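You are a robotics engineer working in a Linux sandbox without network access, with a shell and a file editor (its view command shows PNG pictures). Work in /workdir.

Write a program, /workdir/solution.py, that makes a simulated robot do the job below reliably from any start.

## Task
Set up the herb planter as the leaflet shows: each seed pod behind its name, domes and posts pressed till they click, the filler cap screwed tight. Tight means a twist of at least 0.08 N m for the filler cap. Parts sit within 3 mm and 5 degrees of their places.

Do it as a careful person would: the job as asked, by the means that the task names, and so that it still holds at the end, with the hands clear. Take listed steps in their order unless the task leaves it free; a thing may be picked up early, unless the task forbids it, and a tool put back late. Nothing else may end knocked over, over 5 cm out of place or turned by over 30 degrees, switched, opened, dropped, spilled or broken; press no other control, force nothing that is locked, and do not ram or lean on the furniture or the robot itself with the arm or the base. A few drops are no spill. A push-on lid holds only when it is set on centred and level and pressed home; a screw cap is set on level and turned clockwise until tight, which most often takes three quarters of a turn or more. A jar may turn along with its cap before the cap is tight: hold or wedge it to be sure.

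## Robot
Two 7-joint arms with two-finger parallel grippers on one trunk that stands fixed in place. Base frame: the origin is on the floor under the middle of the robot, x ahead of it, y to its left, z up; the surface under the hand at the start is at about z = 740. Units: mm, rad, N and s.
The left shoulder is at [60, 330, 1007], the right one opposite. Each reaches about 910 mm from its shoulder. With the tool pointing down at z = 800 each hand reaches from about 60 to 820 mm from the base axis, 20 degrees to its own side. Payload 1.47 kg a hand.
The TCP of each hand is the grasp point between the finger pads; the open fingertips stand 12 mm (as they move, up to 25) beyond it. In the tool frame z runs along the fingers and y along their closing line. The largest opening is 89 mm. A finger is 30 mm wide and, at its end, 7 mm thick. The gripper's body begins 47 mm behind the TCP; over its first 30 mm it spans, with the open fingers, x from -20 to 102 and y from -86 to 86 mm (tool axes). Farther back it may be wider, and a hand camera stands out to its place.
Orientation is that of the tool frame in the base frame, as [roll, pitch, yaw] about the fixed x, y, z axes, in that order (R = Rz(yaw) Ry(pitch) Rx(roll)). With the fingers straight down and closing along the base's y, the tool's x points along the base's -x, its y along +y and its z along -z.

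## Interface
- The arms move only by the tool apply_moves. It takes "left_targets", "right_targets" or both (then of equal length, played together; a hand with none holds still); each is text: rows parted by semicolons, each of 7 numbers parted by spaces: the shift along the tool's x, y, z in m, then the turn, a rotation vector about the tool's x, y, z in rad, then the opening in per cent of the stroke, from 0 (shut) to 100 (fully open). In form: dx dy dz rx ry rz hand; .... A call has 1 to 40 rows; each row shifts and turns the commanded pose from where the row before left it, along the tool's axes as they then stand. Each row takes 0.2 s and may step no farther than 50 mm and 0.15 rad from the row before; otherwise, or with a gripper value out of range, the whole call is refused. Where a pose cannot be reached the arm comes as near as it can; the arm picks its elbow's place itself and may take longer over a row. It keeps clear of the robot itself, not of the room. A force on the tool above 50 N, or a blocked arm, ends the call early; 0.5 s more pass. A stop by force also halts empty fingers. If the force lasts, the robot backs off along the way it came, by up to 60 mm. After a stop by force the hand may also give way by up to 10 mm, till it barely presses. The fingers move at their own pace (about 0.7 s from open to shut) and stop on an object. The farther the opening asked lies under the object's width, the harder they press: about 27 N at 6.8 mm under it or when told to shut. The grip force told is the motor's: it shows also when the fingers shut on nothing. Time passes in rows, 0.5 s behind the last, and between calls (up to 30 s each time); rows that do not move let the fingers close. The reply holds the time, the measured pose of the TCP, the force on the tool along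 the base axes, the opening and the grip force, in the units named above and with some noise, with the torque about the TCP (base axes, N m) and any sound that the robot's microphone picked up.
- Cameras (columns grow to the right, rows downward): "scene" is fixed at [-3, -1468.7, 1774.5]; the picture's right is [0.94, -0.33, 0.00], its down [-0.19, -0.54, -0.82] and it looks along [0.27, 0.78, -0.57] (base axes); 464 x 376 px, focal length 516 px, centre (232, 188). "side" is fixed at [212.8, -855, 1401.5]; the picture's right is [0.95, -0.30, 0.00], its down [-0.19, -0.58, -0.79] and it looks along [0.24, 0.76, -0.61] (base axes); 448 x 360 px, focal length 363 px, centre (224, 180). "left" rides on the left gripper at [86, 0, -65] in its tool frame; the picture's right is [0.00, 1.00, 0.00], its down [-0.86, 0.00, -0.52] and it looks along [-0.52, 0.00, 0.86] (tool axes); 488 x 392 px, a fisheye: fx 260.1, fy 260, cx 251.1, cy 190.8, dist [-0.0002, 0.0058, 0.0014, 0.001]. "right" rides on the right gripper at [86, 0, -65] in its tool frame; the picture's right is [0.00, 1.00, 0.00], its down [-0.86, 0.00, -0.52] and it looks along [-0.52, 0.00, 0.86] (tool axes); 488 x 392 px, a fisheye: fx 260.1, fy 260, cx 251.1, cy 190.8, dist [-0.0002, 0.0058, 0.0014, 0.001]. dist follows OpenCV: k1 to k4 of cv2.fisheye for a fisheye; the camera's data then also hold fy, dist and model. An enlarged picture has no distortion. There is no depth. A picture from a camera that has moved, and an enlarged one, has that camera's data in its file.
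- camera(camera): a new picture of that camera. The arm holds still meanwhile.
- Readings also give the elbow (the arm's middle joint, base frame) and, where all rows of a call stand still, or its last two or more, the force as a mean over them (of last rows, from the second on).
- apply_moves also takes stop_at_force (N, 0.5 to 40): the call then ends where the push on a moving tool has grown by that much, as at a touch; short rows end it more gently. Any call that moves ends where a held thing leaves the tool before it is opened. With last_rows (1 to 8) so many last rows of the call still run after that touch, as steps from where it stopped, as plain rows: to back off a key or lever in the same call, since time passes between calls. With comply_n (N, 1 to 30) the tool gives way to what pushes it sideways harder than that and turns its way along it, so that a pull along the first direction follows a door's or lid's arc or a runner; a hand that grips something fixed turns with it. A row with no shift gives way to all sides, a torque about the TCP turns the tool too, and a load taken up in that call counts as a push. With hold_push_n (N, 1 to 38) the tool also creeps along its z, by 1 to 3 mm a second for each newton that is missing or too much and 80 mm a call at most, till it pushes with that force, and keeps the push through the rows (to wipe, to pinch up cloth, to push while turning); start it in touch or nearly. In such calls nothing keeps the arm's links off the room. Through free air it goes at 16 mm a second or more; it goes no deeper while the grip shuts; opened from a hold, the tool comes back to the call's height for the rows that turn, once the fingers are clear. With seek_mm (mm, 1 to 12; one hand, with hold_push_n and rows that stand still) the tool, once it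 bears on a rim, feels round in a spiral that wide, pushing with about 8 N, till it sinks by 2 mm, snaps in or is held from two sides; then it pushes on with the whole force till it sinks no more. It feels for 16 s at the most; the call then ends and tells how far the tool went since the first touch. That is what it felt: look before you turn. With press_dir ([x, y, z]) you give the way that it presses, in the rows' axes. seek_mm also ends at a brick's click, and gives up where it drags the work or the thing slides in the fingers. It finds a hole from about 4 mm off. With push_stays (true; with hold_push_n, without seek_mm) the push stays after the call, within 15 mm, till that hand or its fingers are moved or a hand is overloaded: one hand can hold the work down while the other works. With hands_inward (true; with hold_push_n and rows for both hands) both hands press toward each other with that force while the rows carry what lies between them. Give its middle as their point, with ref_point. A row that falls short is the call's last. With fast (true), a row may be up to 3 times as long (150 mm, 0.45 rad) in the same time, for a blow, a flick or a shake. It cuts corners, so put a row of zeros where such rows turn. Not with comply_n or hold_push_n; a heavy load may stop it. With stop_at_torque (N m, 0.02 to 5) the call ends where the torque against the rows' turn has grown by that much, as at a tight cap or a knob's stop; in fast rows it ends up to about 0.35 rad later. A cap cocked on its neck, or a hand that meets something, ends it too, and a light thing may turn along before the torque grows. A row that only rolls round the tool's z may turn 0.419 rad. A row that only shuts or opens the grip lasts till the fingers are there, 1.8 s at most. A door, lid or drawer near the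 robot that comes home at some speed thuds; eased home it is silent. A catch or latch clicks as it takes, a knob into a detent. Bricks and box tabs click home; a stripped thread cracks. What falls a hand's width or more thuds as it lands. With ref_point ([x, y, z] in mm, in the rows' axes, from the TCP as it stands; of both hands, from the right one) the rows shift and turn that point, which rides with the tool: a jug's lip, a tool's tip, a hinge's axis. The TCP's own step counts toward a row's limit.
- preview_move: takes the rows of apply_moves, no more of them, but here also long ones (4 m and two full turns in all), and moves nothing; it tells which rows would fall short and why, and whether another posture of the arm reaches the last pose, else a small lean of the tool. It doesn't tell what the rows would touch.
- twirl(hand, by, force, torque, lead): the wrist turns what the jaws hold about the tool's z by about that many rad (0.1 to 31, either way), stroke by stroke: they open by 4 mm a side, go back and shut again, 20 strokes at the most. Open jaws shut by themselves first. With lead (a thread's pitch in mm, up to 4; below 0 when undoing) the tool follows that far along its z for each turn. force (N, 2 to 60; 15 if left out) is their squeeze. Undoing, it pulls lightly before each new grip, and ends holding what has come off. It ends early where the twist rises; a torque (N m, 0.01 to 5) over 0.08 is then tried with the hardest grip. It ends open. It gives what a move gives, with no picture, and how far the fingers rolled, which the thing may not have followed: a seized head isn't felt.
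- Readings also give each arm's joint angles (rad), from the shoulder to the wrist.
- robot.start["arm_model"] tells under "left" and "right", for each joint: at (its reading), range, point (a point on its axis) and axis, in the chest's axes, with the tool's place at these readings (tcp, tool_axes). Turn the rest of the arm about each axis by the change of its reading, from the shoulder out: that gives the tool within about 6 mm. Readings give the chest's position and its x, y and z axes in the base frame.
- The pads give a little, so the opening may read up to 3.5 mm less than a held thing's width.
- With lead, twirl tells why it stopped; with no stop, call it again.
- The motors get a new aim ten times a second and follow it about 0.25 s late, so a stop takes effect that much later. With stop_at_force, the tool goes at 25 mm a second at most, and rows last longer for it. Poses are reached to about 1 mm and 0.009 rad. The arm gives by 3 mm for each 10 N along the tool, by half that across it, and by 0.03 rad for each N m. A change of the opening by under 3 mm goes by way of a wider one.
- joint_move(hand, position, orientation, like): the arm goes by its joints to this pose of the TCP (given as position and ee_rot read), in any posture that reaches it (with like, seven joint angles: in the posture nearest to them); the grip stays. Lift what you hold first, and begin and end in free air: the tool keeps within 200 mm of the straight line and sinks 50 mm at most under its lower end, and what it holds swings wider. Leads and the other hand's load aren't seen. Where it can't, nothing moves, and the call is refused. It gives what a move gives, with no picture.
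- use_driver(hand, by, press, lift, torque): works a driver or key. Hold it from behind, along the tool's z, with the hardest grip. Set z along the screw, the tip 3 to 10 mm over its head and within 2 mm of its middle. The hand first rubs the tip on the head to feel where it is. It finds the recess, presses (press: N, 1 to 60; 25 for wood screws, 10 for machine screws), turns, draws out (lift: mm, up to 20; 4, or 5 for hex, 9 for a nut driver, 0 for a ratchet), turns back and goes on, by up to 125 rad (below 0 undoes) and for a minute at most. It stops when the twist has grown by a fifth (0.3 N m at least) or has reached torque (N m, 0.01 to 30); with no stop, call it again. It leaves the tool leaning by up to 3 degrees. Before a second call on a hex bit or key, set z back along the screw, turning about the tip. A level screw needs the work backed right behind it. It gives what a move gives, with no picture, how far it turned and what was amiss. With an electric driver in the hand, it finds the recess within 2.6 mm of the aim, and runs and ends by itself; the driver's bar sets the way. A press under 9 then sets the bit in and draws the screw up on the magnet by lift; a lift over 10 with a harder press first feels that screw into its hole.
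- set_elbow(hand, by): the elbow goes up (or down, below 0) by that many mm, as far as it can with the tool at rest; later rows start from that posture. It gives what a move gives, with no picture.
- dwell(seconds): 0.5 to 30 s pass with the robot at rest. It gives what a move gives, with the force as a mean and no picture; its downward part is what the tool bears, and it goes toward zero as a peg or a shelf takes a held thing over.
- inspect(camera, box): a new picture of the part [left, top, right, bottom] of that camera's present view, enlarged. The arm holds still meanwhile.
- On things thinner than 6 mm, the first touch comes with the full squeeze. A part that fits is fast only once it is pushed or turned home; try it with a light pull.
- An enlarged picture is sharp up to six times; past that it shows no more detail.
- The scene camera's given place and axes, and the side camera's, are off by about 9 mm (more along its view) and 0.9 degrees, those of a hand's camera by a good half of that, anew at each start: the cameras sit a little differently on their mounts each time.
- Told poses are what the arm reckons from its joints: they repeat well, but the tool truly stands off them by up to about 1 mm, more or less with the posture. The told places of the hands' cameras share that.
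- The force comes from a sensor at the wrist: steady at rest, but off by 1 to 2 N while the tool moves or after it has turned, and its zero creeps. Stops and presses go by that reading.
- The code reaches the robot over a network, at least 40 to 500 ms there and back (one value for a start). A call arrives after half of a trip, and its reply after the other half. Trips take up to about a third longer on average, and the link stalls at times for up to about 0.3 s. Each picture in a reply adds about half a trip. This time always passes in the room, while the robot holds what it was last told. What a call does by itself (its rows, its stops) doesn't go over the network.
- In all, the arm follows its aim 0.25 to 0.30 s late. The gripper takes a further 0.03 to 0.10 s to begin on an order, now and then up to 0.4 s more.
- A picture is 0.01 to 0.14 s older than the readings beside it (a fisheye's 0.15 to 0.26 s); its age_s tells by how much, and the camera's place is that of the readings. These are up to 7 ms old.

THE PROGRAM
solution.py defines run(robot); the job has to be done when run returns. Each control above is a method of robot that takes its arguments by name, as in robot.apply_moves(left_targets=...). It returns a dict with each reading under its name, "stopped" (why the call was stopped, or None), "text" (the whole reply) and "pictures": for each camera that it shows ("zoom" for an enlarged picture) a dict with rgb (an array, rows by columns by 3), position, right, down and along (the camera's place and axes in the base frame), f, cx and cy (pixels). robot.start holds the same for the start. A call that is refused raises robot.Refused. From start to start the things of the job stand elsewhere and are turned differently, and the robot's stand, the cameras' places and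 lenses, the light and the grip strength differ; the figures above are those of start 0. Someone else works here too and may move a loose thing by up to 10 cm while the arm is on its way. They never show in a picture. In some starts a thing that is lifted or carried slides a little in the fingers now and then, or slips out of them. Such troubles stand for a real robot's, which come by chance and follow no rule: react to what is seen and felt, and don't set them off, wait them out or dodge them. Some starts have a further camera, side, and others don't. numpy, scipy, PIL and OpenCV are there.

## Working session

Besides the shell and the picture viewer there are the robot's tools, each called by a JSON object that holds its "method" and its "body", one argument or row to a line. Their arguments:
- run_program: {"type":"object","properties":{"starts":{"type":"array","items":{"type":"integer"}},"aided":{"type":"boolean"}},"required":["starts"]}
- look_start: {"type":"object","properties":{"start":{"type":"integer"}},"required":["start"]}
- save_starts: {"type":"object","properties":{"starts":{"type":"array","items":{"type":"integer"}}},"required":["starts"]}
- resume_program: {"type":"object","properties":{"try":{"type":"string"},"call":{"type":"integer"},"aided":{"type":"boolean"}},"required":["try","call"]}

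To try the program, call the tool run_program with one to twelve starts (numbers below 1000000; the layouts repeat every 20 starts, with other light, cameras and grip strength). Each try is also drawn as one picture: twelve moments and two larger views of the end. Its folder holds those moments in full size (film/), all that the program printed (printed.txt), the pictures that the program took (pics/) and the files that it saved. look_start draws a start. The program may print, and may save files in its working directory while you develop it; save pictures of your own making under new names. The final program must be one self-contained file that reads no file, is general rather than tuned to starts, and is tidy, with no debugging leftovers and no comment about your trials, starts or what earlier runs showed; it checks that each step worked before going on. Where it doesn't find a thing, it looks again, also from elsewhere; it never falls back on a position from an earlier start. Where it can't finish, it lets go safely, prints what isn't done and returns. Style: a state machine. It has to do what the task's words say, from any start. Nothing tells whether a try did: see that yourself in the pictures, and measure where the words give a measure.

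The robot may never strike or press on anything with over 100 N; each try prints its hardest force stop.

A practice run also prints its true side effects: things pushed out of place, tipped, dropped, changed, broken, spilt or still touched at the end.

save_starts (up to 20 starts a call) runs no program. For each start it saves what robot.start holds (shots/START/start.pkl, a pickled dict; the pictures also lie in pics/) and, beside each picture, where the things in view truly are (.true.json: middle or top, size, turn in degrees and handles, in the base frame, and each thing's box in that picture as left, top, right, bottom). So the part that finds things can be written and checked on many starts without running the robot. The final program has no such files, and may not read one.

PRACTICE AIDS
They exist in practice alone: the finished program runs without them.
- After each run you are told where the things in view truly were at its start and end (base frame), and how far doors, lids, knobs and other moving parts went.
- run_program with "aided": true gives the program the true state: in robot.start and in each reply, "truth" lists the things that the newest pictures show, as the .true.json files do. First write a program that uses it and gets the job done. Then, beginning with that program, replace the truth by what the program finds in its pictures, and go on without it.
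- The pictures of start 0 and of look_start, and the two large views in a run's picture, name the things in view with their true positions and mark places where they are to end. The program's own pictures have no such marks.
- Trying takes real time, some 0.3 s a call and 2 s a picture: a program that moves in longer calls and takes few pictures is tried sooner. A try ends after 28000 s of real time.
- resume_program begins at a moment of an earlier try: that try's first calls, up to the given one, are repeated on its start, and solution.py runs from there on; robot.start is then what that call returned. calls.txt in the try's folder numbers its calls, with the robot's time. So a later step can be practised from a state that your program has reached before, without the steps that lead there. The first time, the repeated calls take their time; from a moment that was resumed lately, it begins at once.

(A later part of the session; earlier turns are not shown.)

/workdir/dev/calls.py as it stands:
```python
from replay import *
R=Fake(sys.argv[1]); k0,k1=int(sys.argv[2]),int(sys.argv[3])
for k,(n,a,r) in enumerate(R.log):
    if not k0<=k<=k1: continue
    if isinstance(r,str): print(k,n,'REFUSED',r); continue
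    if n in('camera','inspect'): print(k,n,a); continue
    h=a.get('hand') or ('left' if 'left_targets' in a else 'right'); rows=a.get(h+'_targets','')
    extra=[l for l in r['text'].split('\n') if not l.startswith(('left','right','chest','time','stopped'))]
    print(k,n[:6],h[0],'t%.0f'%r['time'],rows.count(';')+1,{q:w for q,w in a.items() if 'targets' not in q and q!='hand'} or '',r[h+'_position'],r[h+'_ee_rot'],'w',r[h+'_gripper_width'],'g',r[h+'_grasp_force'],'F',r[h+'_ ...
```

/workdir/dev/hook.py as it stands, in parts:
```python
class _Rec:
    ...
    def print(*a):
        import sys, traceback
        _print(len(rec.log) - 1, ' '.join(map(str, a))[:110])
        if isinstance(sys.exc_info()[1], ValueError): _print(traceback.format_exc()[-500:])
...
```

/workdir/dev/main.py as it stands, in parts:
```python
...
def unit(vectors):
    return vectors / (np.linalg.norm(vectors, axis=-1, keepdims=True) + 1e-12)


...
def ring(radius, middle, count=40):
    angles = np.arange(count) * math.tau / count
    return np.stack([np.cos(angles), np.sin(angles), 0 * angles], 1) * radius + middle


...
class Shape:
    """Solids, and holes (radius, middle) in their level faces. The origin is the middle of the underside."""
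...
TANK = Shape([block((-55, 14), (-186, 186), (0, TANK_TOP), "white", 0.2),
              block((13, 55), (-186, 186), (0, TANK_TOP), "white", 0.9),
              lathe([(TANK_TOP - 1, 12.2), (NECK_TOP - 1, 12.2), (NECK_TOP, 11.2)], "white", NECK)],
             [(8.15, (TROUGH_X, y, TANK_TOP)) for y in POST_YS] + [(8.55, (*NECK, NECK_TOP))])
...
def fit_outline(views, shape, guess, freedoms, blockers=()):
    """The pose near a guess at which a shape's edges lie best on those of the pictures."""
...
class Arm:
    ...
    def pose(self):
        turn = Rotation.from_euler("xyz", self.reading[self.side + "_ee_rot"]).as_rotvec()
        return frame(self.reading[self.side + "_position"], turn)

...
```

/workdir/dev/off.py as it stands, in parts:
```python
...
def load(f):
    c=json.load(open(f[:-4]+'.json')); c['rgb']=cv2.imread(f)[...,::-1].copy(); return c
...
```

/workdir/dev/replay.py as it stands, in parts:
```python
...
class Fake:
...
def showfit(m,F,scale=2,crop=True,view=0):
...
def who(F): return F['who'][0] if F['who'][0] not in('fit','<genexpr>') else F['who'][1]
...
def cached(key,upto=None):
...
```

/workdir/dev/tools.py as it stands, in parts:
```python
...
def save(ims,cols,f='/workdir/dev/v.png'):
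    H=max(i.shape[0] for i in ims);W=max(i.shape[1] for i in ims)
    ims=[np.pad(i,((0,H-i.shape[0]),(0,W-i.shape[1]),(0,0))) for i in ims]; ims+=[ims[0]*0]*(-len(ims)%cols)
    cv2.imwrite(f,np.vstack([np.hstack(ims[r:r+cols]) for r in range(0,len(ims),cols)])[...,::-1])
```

```bash
cd /workdir/dev && sed -n 100,116p src/b_vision.py; cat ../runs/016_start7/printed.txt | head -50; python calls.py 016_start7 48 75 | cut -c1-260
```

```text
        if blockers is not None:
            beside = [points + side * size[:, None] * outward for side in (-2, 2)]
            seen &= view.sees(np.vstack(beside), blockers).reshape(2, -1).all(0)
        self.view, self.points, self.size = view, points[seen], size[seen]
        if len(self.points) < 8:
            return
        self.pixels = view.pixels(self.points)
        along = unit(view.pixels(self.points + 0.1 * tangents[seen]) - self.pixels)
        across = view.pixels(self.points + 0.1 * outward[seen]) - self.pixels
        self.normals = unit(across - along * (across * along).sum(1, keepdims=True))
        offsets = np.arange(-reach - 3, reach + 3.1, 0.5)
        grid = (self.pixels[:, None, None] + offsets[:, None, None] * self.normals[:, None, None]
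                + np.arange(-2, 3)[:, None] * along[:, None, None])
        tones = view.sample(view.tones, grid).mean(2)
        inner, outer = tones[:, 1:-11], tones[:, 11:-1]
        self.offsets = offsets[6:-6]
        self.slope = np.linalg.norm(tones[:, 8:-4] - tones[:, 4:-8], axis=-1)
52 pick (deck): stopped in row 4 (right hand): the held thing left the tool; the commanded pose is now the measur
96 hunt: the arm did not get there
136 hunt: the arm did not get there
176 hunt: the arm did not get there
216 hunt: the arm did not get there
261 choose: not found: deck
302 hunt: the arm did not get there
349 choose: not found: deck
390 hunt: the arm did not get there
393 Not done: deck, net pot, net pot, net pot, net pot, net pot, basil pod, sage pod, thyme pod, mint pod, chives 
real 1572 cpu 244 calls 394
48 apply_ r t177 8 {'stop_at_force': 5} [394.3, -30.3, 782.2] [3.14, 0.002, 1.474] w 71.7 g 0.0 F [0.0, -0.3, 0.2] Tz 0.01  
49 apply_ r t178 2  [394.4, -30.3, 782.4] [3.14, 0.002, 1.474] w 71.7 g 0.0 F [0.0, -0.2, 0.1] Tz 0.0  
50 apply_ r t180 5 {'stop_at_force': 5} [394.2, -30.1, 769.7] [3.14, 0.002, 1.474] w 71.7 g 0.1 F [0.2, 0.1, 0.4] Tz 0.0  
51 apply_ r t182 2  [394.1, -30.3, 769.9] [3.14, 0.002, 1.474] w 58.0 g 27.9 F [-0.3, 0.0, 0.6] Tz 0.01  
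52 apply_ r t185 4  [394.9, -29.9, 838.9] [3.14, 0.0, 1.474] w 0.0 g 22.8 F [-0.1, 0.0, 0.3] Tz 0.0 stopped in row 4 (right hand): the held thing left the tool; the commanded  
53 dwell r t187 1 {'seconds': 1.0} [394.9, -29.8, 838.8] [3.14, 0.0, 1.474] w 0.0 g 22.8 F [-0.1, 0.2, 0.8] Tz 0.0  
54 dwell r t188 1 {'seconds': 1.0} [394.9, -29.8, 838.8] [3.14, 0.0, 1.474] w 0.0 g 22.8 F [0.0, 0.0, 0.7] Tz 0.0  
55 apply_ r t190 2  [394.9, -29.8, 838.8] [3.14, 0.0, 1.474] w 68.0 g 0.1 F [0.0, -0.1, 0.7] Tz 0.0  
56 apply_ r t194 7 {'stop_at_force': 15} [394.5, -30.6, 906.0] [3.14, 0.0, 1.474] w 68.3 g 0.0 F [-0.3, 0.3, -0.5] Tz 0.0  
57 apply_ r t196 7  [434.8, -76.9, 1046.9] [3.141, -0.381, 1.773] w 88.8 g 0.1 F [-0.1, -0.5, -0.5] Tz -0.01  
58 camera {'camera': 'right'}
59 apply_ r t200 16  [601.9, -87.1, 1046.8] [-3.138, -0.379, -0.164] w 88.8 g 0.1 F [0.1, -0.2, -0.1] Tz 0.02  
60 camera {'camera': 'right'}
61 apply_ r t203 8  [621.1, -329.4, 1046.1] [3.141, -0.469, -0.164] w 88.8 g 0.1 F [0.7, -0.2, 0.2] Tz 0.01  
62 camera {'camera': 'right'}
63 apply_ r t207 13  [415.0, -353.6, 1045.9] [3.138, -0.464, 1.401] w 88.8 g 0.1 F [-0.2, -0.6, -0.1] Tz 0.0  
64 camera {'camera': 'right'}
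65 apply_ r t210 9  [330.3, -580.0, 1079.9] [-3.14, 0.0, 0.944] w 88.8 g 0.1 F [0.5, 0.3, -0.6] Tz 0.0  
66 apply_ l t214 15  [433.9, 72.0, 1048.1] [3.14, -0.37, -1.773] w 88.8 g 0.1 F [-0.8, 0.6, 3.0] Tz 0.04  
67 camera {'camera': 'left'}
68 apply_ l t219 16  [613.7, 64.6, 1047.6] [3.141, -0.369, 0.166] w 88.8 g 0.1 F [-1.2, 3.1, 5.7] Tz -0.19  
69 camera {'camera': 'left'}
70 apply_ l t222 8  [625.2, 314.8, 1046.8] [-3.14, -0.457, 0.164] w 88.8 g 0.1 F [-0.7, 3.0, 6.0] Tz -0.21  
71 camera {'camera': 'left'}
72 apply_ l t226 13  [409.4, 340.4, 1046.1] [3.138, -0.457, -1.402] w 88.8 g 0.1 F [-1.0, 1.2, 3.7] Tz 0.04  
73 camera {'camera': 'left'}
74 apply_ l t234 9  [329.7, 579.9, 1079.7] [3.138, -0.002, -0.94] w 88.8 g 0.1 F [-1.9, 2.6, 4.8] Tz -0.01  
75 joint_ l t236 1 {'position': [330.0, 580.0, 1080.0], 'like': [0.1, -0.5, -0.7, 2.1, -0.3, 1.5, -1.4], 'orientation': [3.141592653589793, 2.220446049250313e-16, -0.9415926535897929]} [330.1, 580.0, 1080.1] [-3.14, 0.0, -0.942] w 88.8 g 0.0 F [-1.5, 2.4, 4.9]
```

```bash
cd /workdir/dev && python calls.py 016_start7 76 97 | cut -c1-200; cat > t1.py <<'E'
from replay import *
R=Fake('016_start7')
ims=[R.log[k][2]['pictures'][R.log[k][1]['camera'] if R.log[k][0]=='camera' else 'zoom']['rgb'] for k in (58,60,62,64,67,69,77,79,81) if R.log[k][0] in('camera','inspect')]
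save([cv2.resize(i,(488,392)) for i in ims],3)
E
python t1.py; cat ../runs/016_start7/*.txt | tail -5 | cut -c1-600; ls ../runs/016_start7
```

```text
76 apply_ r t239 15  [282.0, -69.9, 989.0] [3.14, 0.115, 2.571] w 88.8 g 0.1 F [0.1, 0.1, -1.3] Tz -0.01  
77 inspect {'camera': 'right', 'box': [104, 45, 386, 327]}
78 apply_ r t243 13  [456.3, -23.2, 989.5] [3.138, 0.11, 1.072] w 88.8 g 0.1 F [0.1, 0.1, -0.3] Tz -0.01  
79 inspect {'camera': 'right', 'box': [103, 46, 388, 330]}
80 apply_ r t247 13  [515.5, -192.9, 989.9] [-3.142, 0.11, -0.424] w 88.8 g 0.0 F [0.0, 0.3, -0.3] Tz -0.01  
81 inspect {'camera': 'right', 'box': [103, 47, 390, 334]}
82 apply_ r t251 12  [363.2, -267.9, 989.5] [-3.138, 0.113, -1.827] w 88.8 g 0.0 F [-0.1, 0.1, -0.4] Tz -0.01  
83 inspect {'camera': 'right', 'box': [106, 45, 392, 331]}
84 apply_ r t265 22  [330.6, -580.3, 1079.7] [-3.14, 0.002, 0.942] w 88.8 g 0.0 F [-0.1, -0.2, 0.0] Tz 0.0  
85 joint_ r t266 1 {'position': [330.0, -580.0, 1080.0], 'like': [0.1, -0.5, -0.7, 2.1, -0.3, 1.5, -1.4], 'orientation': [3.141592653589793, 2.220446049250313e-16, 0.9415926535897929]} [330.7, -580.2,
86 apply_ l t271 16  [281.5, 14.0, 988.9] [3.138, 0.119, -2.571] w 88.8 g 0.0 F [-0.7, 1.2, 2.1] Tz -0.04  
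87 inspect {'camera': 'left', 'box': [114, 45, 395, 326]}
88 apply_ l t274 13  [457.4, -42.4, 988.0] [-3.138, 0.122, -1.07] w 88.8 g 0.1 F [-1.8, 2.7, 4.9] Tz -0.01  
89 inspect {'camera': 'left', 'box': [113, 45, 397, 329]}
90 apply_ l t278 13  [525.9, 128.2, 988.7] [-3.14, 0.119, 0.428] w 88.8 g 0.0 F [-1.8, 2.9, 5.3] Tz 0.05  
91 inspect {'camera': 'left', 'box': [111, 47, 397, 333]}
92 apply_ l t282 12  [374.0, 213.1, 988.3] [3.14, 0.12, 1.825] w 88.8 g 0.0 F [-1.1, 1.4, 3.2] Tz 0.01  
93 inspect {'camera': 'left', 'box': [109, 46, 393, 331]}
94 apply_ l t297 33  [716.2, 296.4, 1057.4] [3.14, 0.119, -2.571] w 88.8 g 0.1 F [-0.5, 1.1, 2.1] Tz -0.03  
95 inspect {'camera': 'left', 'box': [92, 112, 334, 354]}
96 apply_ l t301 13  [668.9, 268.0, 1056.5] [3.142, 0.115, -1.071] w 88.8 g 0.1 F [-1.5, 3.0, 4.7] Tz 0.0  
97 dwell r t302 1 {'seconds': 1.0} [330.2, -580.0, 1080.1] [3.138, 0.0, 0.944] w 88.8 g 0.0 F [0.0, 0.2, 0.0] Tz 0.0  
302 hunt: the arm did not get there
349 choose: not found: deck
390 hunt: the arm did not get there
393 Not done: deck, net pot, net pot, net pot, net pot, net pot, basil pod, sage pod, thyme pod, mint pod, chives 
real 1572 cpu 244 calls 394
calls.txt
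film
film.png
log.pkl
pics
printed.txt
solution.py
```

View /workdir/dev/v.png

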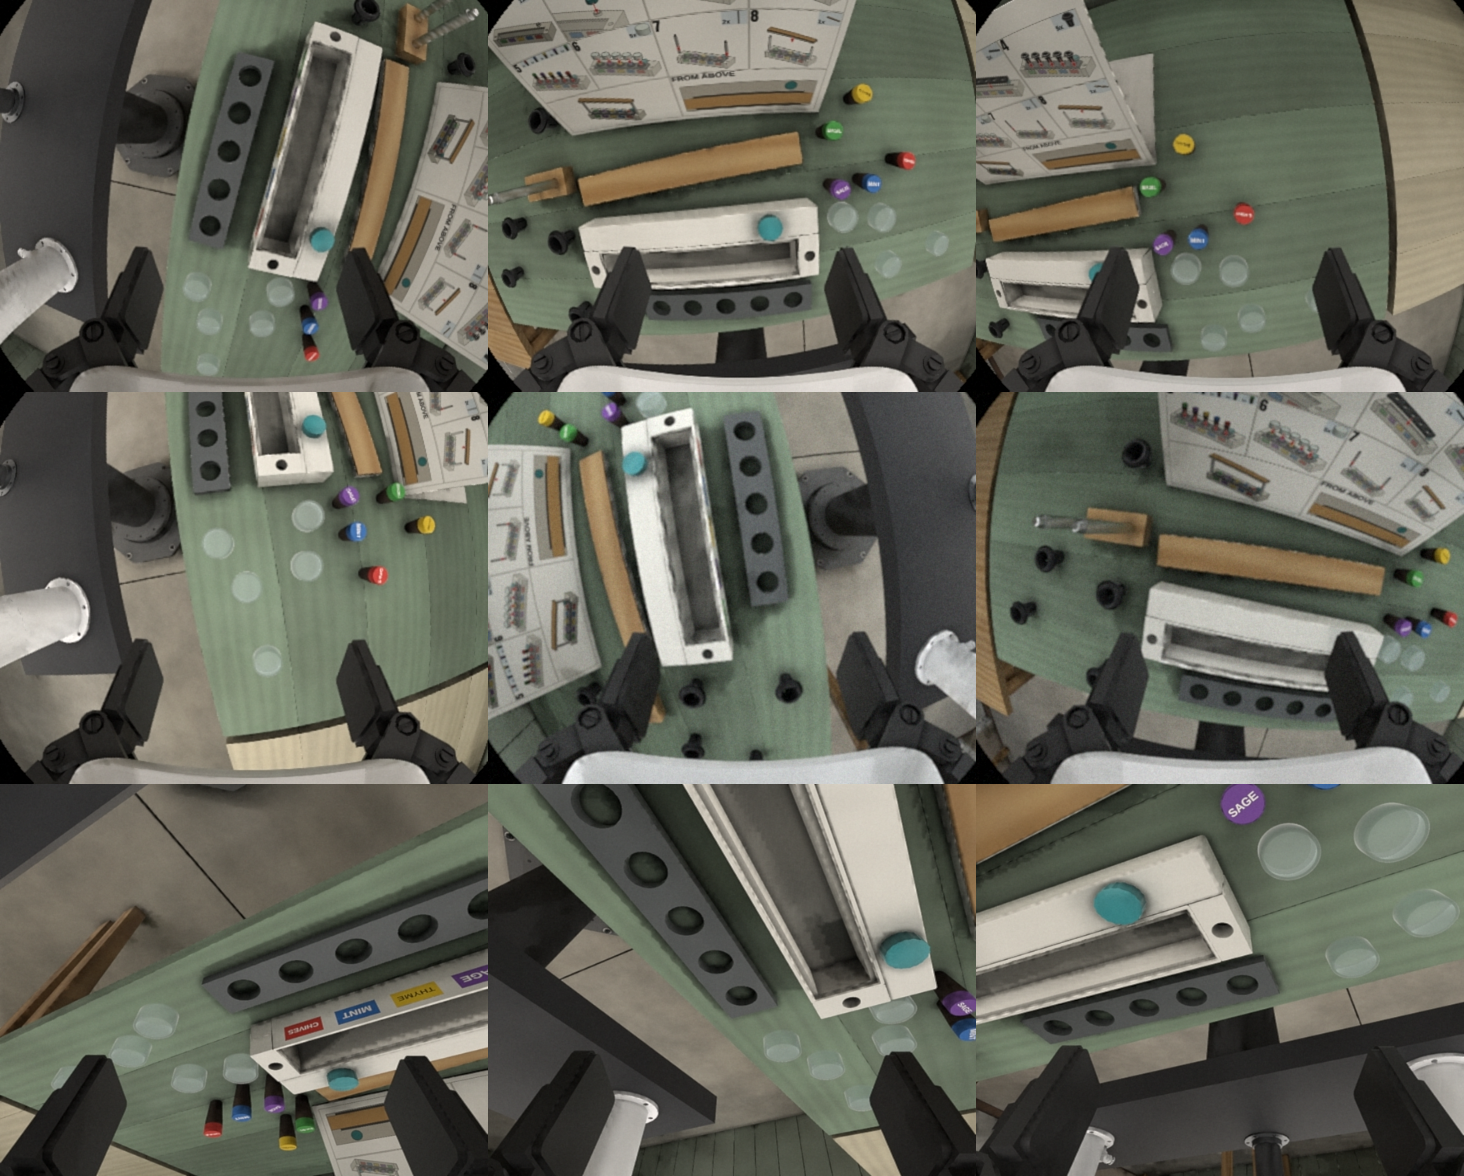

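```bash
cd /workdir/dev && cp -r src src_old3 && cat > t2.py <<'E'
from replay import *
import copy
for key in ('016_start1','016_start2','016_start7','016_start8','016_start10','016_start11'):
    m,fits=cached(key)
    class Rims(m.Shape):
        def edges(s,eye,grain):
            p=s.pieces; h=m.Shape.__new__(m.Shape); h.__dict__=dict(s.__dict__)
            found=[]
            for radius, middle in s.holes:
                count = int(math.tau * radius / (min(grain,0.004) * np.linalg.norm(eye - middle))) + 8
                points = ring(radius, middle, count); outward = unit(middle - points)
                seen = ((outward * unit(eye - points)).sum(1) < 0.2)
                found.append((points[seen], np.cross(Z, outward)[seen], outward[seen],['white'] * seen.sum()))
            return [np.concatenate([part[k] for part in found]) for k in range(4)]
    RIM=Rims(m.TANK.pieces,m.TANK.holes)
    for F in fits:
        if who(F)=='follow' and F['sn']=='TANK' and len(F['views'])==1:
            f=m.fit_outline(F['views'],RIM,F['guess'],F['fr'],F['blockers'])
            print(key,F['k'],'old q %.2f n %d'%(F['fit'].quality,F['fit'].count),(F['fit'].pose-F['guess'])[:2,3],'rim q %.2f n %d'%(f.quality,f.count),(f.pose-F['guess'])[:2,3])
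E
python t2.py 2>&1 | tail -30
```

```text
016_start1 40 old q 0.61 n 74 [-1.67  0.11] rim q 0.72 n 79 [-0.13 -0.24]
016_start1 304 old q 0.81 n 65 [-3.39 -0.07] rim q 0.75 n 37 [-3.75 -1.24]
016_start1 319 old q 0.79 n 34 [ 2.73 -1.34] rim q 0.78 n 37 [ 2.44 -1.57]
016_start2 40 old q 0.39 n 61 [0.41 0.14] rim q 0.90 n 86 [0.45 0.1 ]
016_start2 52 old q 0.41 n 59 [ 0.4  -0.02] rim q 0.86 n 84 [ 0.43 -0.07]
016_start2 64 old q 0.47 n 60 [ 0.42 -0.01] rim q 0.85 n 84 [ 0.49 -0.12]
016_start7 39 old q 0.51 n 71 [0.3  0.19] rim q 1.00 n 75 [0.39 0.06]
016_start8 40 old q 0.35 n 69 [ 1.26 -0.14] rim q 0.93 n 85 [ 1.38 -0.29]
016_start8 51 old q 0.68 n 71 [-0.96 -0.88] rim q 0.85 n 84 [ 1.18 -0.68]
016_start8 316 old q 0.85 n 63 [-0.85 -0.43] rim q 0.82 n 38 [-1.02 -1.61]
016_start8 331 old q 0.73 n 45 [ 0.66 -0.53] rim q 0.74 n 37 [ 0.56 -0.79]
016_start10 42 old q 0.60 n 47 [-0.77  0.58] rim q 0.98 n 58 [0.97 0.36]
016_start10 312 old q 0.95 n 43 [-0.25 -2.21] rim q 0.85 n 34 [-0.45 -2.04]
016_start10 328 old q 0.79 n 42 [ 1.47 -1.07] rim q 0.82 n 39 [ 1.35 -1.33]
016_start11 42 old q 0.68 n 64 [-0.59 -0.05] rim q 0.96 n 85 [ 0.96 -0.46]
016_start11 306 old q 0.85 n 43 [-0.24 -1.9 ] rim q 0.90 n 38 [-0.38 -1.68]
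016_start11 322 old q 0.83 n 42 [1.47 0.29] rim q 0.76 n 39 [1.38 0.11]
```

```bash
cd /workdir/dev && cat ../runs/016_start2/printed.txt | cut -c1-200 | head; python calls.py 016_start2 322 334 | cut -c1-220; cat > t3.py <<'E'
from replay import *
m,fits=cached('016_start2')
L=[F for F in fits if who(F)=='identify']
ks=sorted({F['k'] for F in L}); ims=[]
for k in ks:
    G=[F for F in L if F['k']==k]; b=max(G,key=lambda F:F['fit'].support)
    print(k,b['sn'],'q %.2f n %d'%(b['fit'].quality,b['fit'].count),b['fit'].pose[:3,3],b['fit'].pose[:3,2])
    print([('%.2f'%F['fit'].quality,F['fit'].count,F['fit'].pose[2,2].round(2)) for F in G[1::2]])
    ims+=[cv2.resize(showfit(m,b,2,False,v),(380,380),interpolation=cv2.INTER_AREA) for v in range(len(b['views']))]
save(ims,4)
E
python t3.py
```

```text
40 align (filler cap): the tank is not where it was
52 align (filler cap): the tank is not where it was
96 pick (net pot): the fingers shut to 0 mm
330 carry (dome): stopped in row 1 (right hand): the held thing left the tool; the commanded pose is now the measu
real 1079 cpu 80 calls 369
Traceback (most recent call last):
322 inspect {'camera': 'right', 'box': [174, 119, 329, 274]}
323 apply_ r t656 17  [424.2, -462.6, 839.1] [-3.138, 0.0, -1.045] w 61.2 g 0.0 F [-0.1, 0.0, -0.4] Tz 0.0  
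324 inspect {'camera': 'right', 'box': [178, 112, 332, 266]}
325 apply_ r t658 7 {'stop_at_force': 5} [425.3, -462.7, 798.3] [-3.14, 0.0, -1.043] w 61.2 g 0.0 F [0.1, 0.0, 0.0] Tz 0.0  
326 apply_ r t659 2  [425.4, -462.8, 798.4] [-3.138, 0.0, -1.043] w 61.2 g 0.1 F [0.0, -0.2, -0.1] Tz 0.0  
327 apply_ r t661 8 {'stop_at_force': 5} [424.8, -463.3, 772.0] [-3.14, 0.0, -1.043] w 61.2 g 0.1 F [0.1, 0.0, 0.1] Tz 0.01  
328 apply_ r t663 2  [425.0, -463.2, 772.1] [3.138, 0.002, -1.05] w 46.1 g 27.4 F [-0.2, 0.0, -0.1] Tz -0.01  
329 apply_ r t665 4  [424.6, -463.0, 840.5] [3.138, 0.002, -1.05] w 44.8 g 1.4 F [0.1, 0.1, 0.2] Tz 0.0  
330 apply_ r t666 16  [424.9, -463.1, 840.9] [3.138, 0.0, -1.05] w 0.0 g 20.2 F [0.3, -0.1, 0.1] Tz 0.0 stopped in row 1 (right hand): the held thing left the tool; the commanded  
331 dwell r t668 1 {'seconds': 1.0} [424.7, -463.0, 840.4] [3.138, 0.002, -1.05] w 0.0 g 20.5 F [-0.1, 0.1, 0.2] Tz 0.0  
332 dwell r t669 1 {'seconds': 1.0} [424.6, -463.0, 840.4] [3.138, 0.002, -1.05] w 0.0 g 20.5 F [-0.1, 0.1, 0.2] Tz 0.01  
333 apply_ r t670 2  [424.6, -463.0, 840.4] [3.138, 0.002, -1.05] w 56.0 g 0.1 F [0.1, -0.1, 0.3] Tz 0.01  
334 apply_ r t674 7 {'stop_at_force': 15} [424.6, -462.8, 908.2] [3.138, 0.0, -1.05] w 56.3 g 0.1 F [0.0, -0.1, -0.2] Tz -0.01  
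125 POT q 0.75 n 980 [463.34 196.54 740.07] [-0.  0.  1.]
[('0.75', 980, np.float64(1.0)), ('0.26', 731, np.float64(-1.0)), ('0.37', 976, np.float64(0.91)), ('0.21', 725, np.float64(-0.88)), ('0.29', 741, np.float64(-0.89)), ('0.16', 1025, np.float64(0.87)), ('0.32', 734, np.float64(-0.9)), ('0.17', 980, np.float64(0.9)), ('0.25', 735, np.float64(-0.86)), ('0.17', 999, np.float64(0.85))]
360 DOME q 0.46 n 775 [ 416.01 -386.78  748.47] [ 0.75 -0.51  0.42]
[('0.34', 768, np.float64(0.46)), ('0.39', 771, np.float64(-0.47)), ('0.42', 769, np.float64(0.49)), ('0.37', 775, np.float64(-0.61)), ('0.26', 780, np.float64(-0.19)), ('0.29', 778, np.float64(0.17)), ('0.46', 775, np.float64(0.42)), ('0.42', 780, np.float64(-0.46)), ('0.25', 772, np.float64(-0.17)), ('0.30', 772, np.float64(0.13))]
368 DOME q 0.89 n 812 [ 345.37 -556.12  771.22] [-0.01  0.02 -1.  ]
[('0.89', 812, np.float64(-1.0)), ('0.86', 802, np.float64(1.0)), ('0.32', 795, np.float64(-0.86)), ('0.77', 800, np.float64(1.0)), ('0.32', 773, np.float64(0.19)), ('0.28', 769, np.float64(-0.01)), ('0.31', 775, np.float64(0.28)), ('0.36', 771, np.float64(0.02)), ('0.26', 775, np.float64(0.01)), ('0.27', 774, np.float64(-0.03))]
```

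View /workdir/dev/v.png

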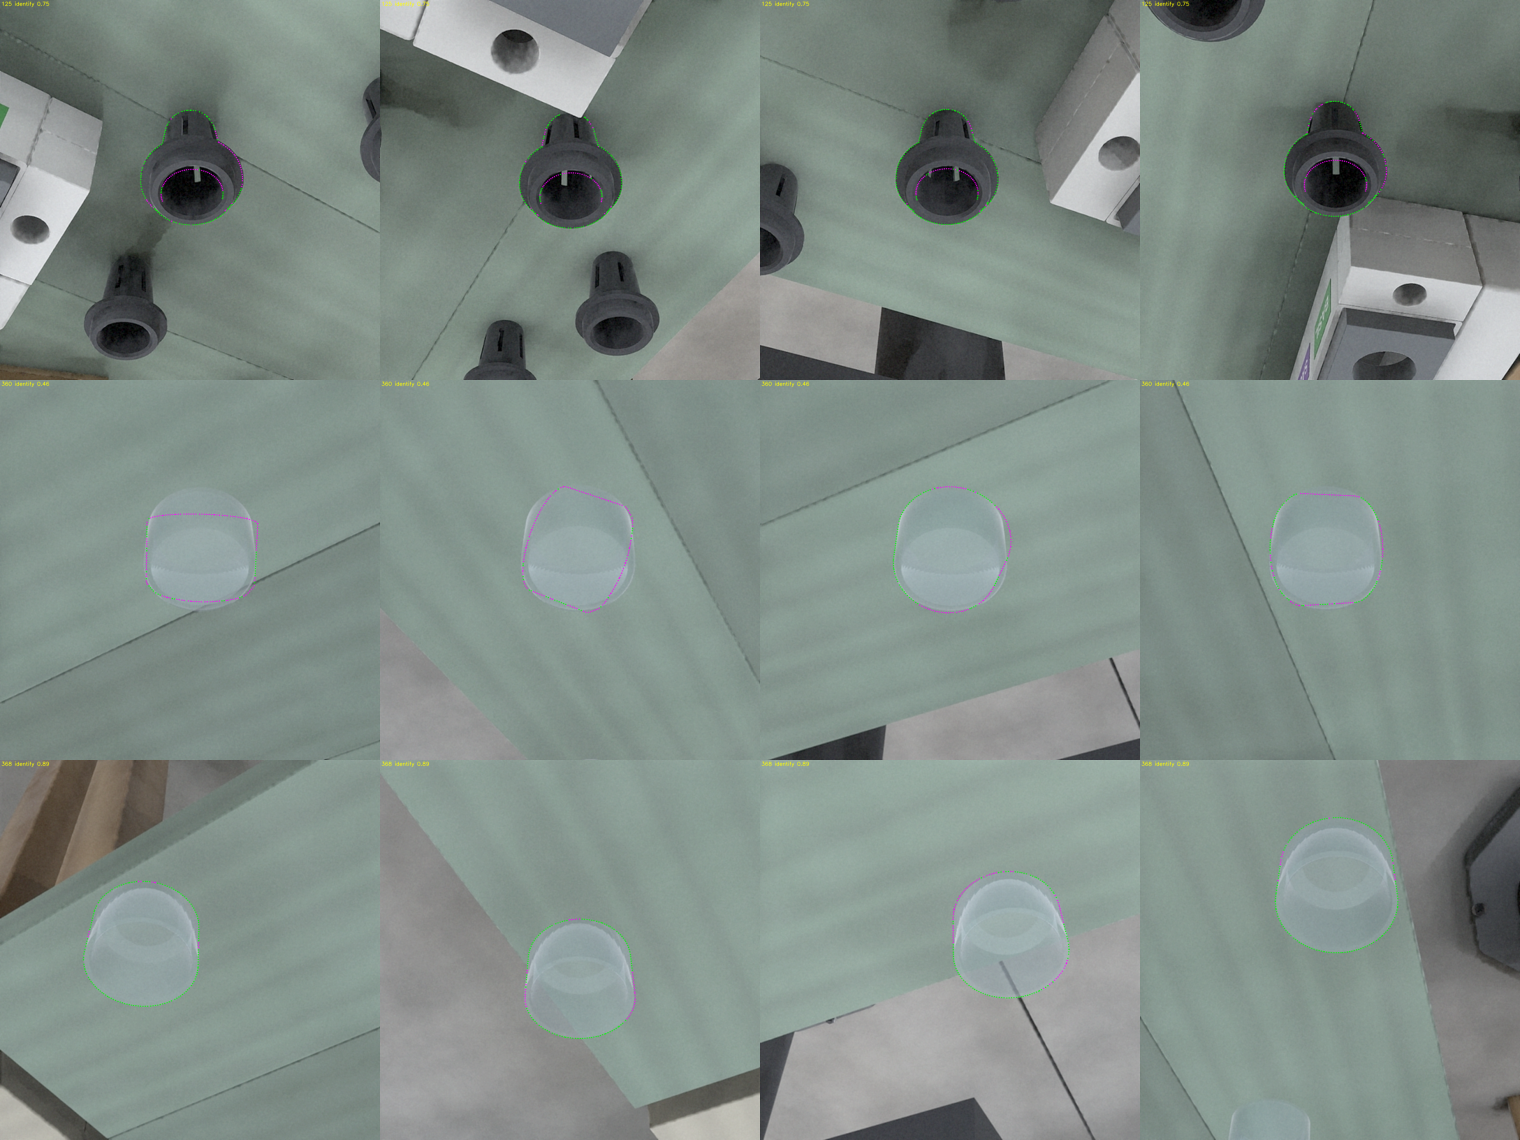

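```bash
cd /workdir/dev && cat > t4.py <<'E'
import pickle,glob
for f in sorted(glob.glob('/workdir/runs/*/log.pkl')):
    L=pickle.load(open(f,'rb')); 
    for k,(n,a,r) in enumerate(L):
        if isinstance(r,dict) and r.get('stopped') and 'left the tool' in r['stopped']:
            h='left' if 'left_targets' in a else 'right'
            j=k-1
            while j>0 and not(isinstance(L[j][2],dict) and L[j][0]=='apply_moves' and L[j][2][h+'_grasp_force']>15 and (j==0 or L[j-1][2].get(h+'_grasp_force',0)<5)): j-=1
            print(f[14:-8],k,r['stopped'][:22],'pos',r[h+'_position'],'t',r['time'],'| gripped',j,L[j][2][h+'_position'],L[j][2][h+'_gripper_width'],'t',L[j][2]['time'])
E
python t4.py; grep -l "" /workdir/runs/*/printed.txt | wc -l; grep -h -i "left the\|slip\|shut to" /workdir/runs/*/printed.txt | cut -c1-120
```

```text
013_start2 52 stopped in row 3 (left pos [408.0, -76.0, 864.1] t 157.2 | gripped 50 [406.6, -75.3, 769.2] 58.0 t 154.7
013_start3 186 stopped in row 10 (rig pos [531.4, -238.5, 925.6] t 435.4 | gripped 184 [630.0, -491.5, 816.8] 26.7 t 431.0
013_start7 125 stopped in row 11 (lef pos [497.9, 164.3, 915.7] t 329.9 | gripped 123 [486.9, 451.3, 799.1] 45.1 t 325.2
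015_start6 61 stopped in row 8 (righ pos [373.4, 245.1, 816.4] t 160.6 | gripped 58 [470.3, -39.3, 1070.6] 46.4 t 152.4
016_start2 330 stopped in row 1 (righ pos [424.9, -463.1, 840.9] t 665.9 | gripped 328 [425.0, -463.2, 772.1] 46.1 t 663.3
016_start7 52 stopped in row 4 (righ pos [394.9, -29.9, 838.9] t 184.8 | gripped 51 [394.1, -30.3, 769.9] 58.0 t 182.2
29
65 pick (net pot): the fingers shut to 0 mm
52 carry (deck): stopped in row 3 (left hand): the held thing left the tool; the commanded pose is now the measured one
186 carry (chives pod): stopped in row 10 (right hand): the held thing left the tool; the commanded pose is now the meas
125 carry (net pot): stopped in row 11 (left hand): the held thing left the tool; the commanded pose is now the measured
96 pick (net pot): the fingers shut to 0 mm
330 carry (dome): stopped in row 1 (right hand): the held thing left the tool; the commanded pose is now the measu
52 pick (deck): stopped in row 4 (right hand): the held thing left the tool; the commanded pose is now the measur
```

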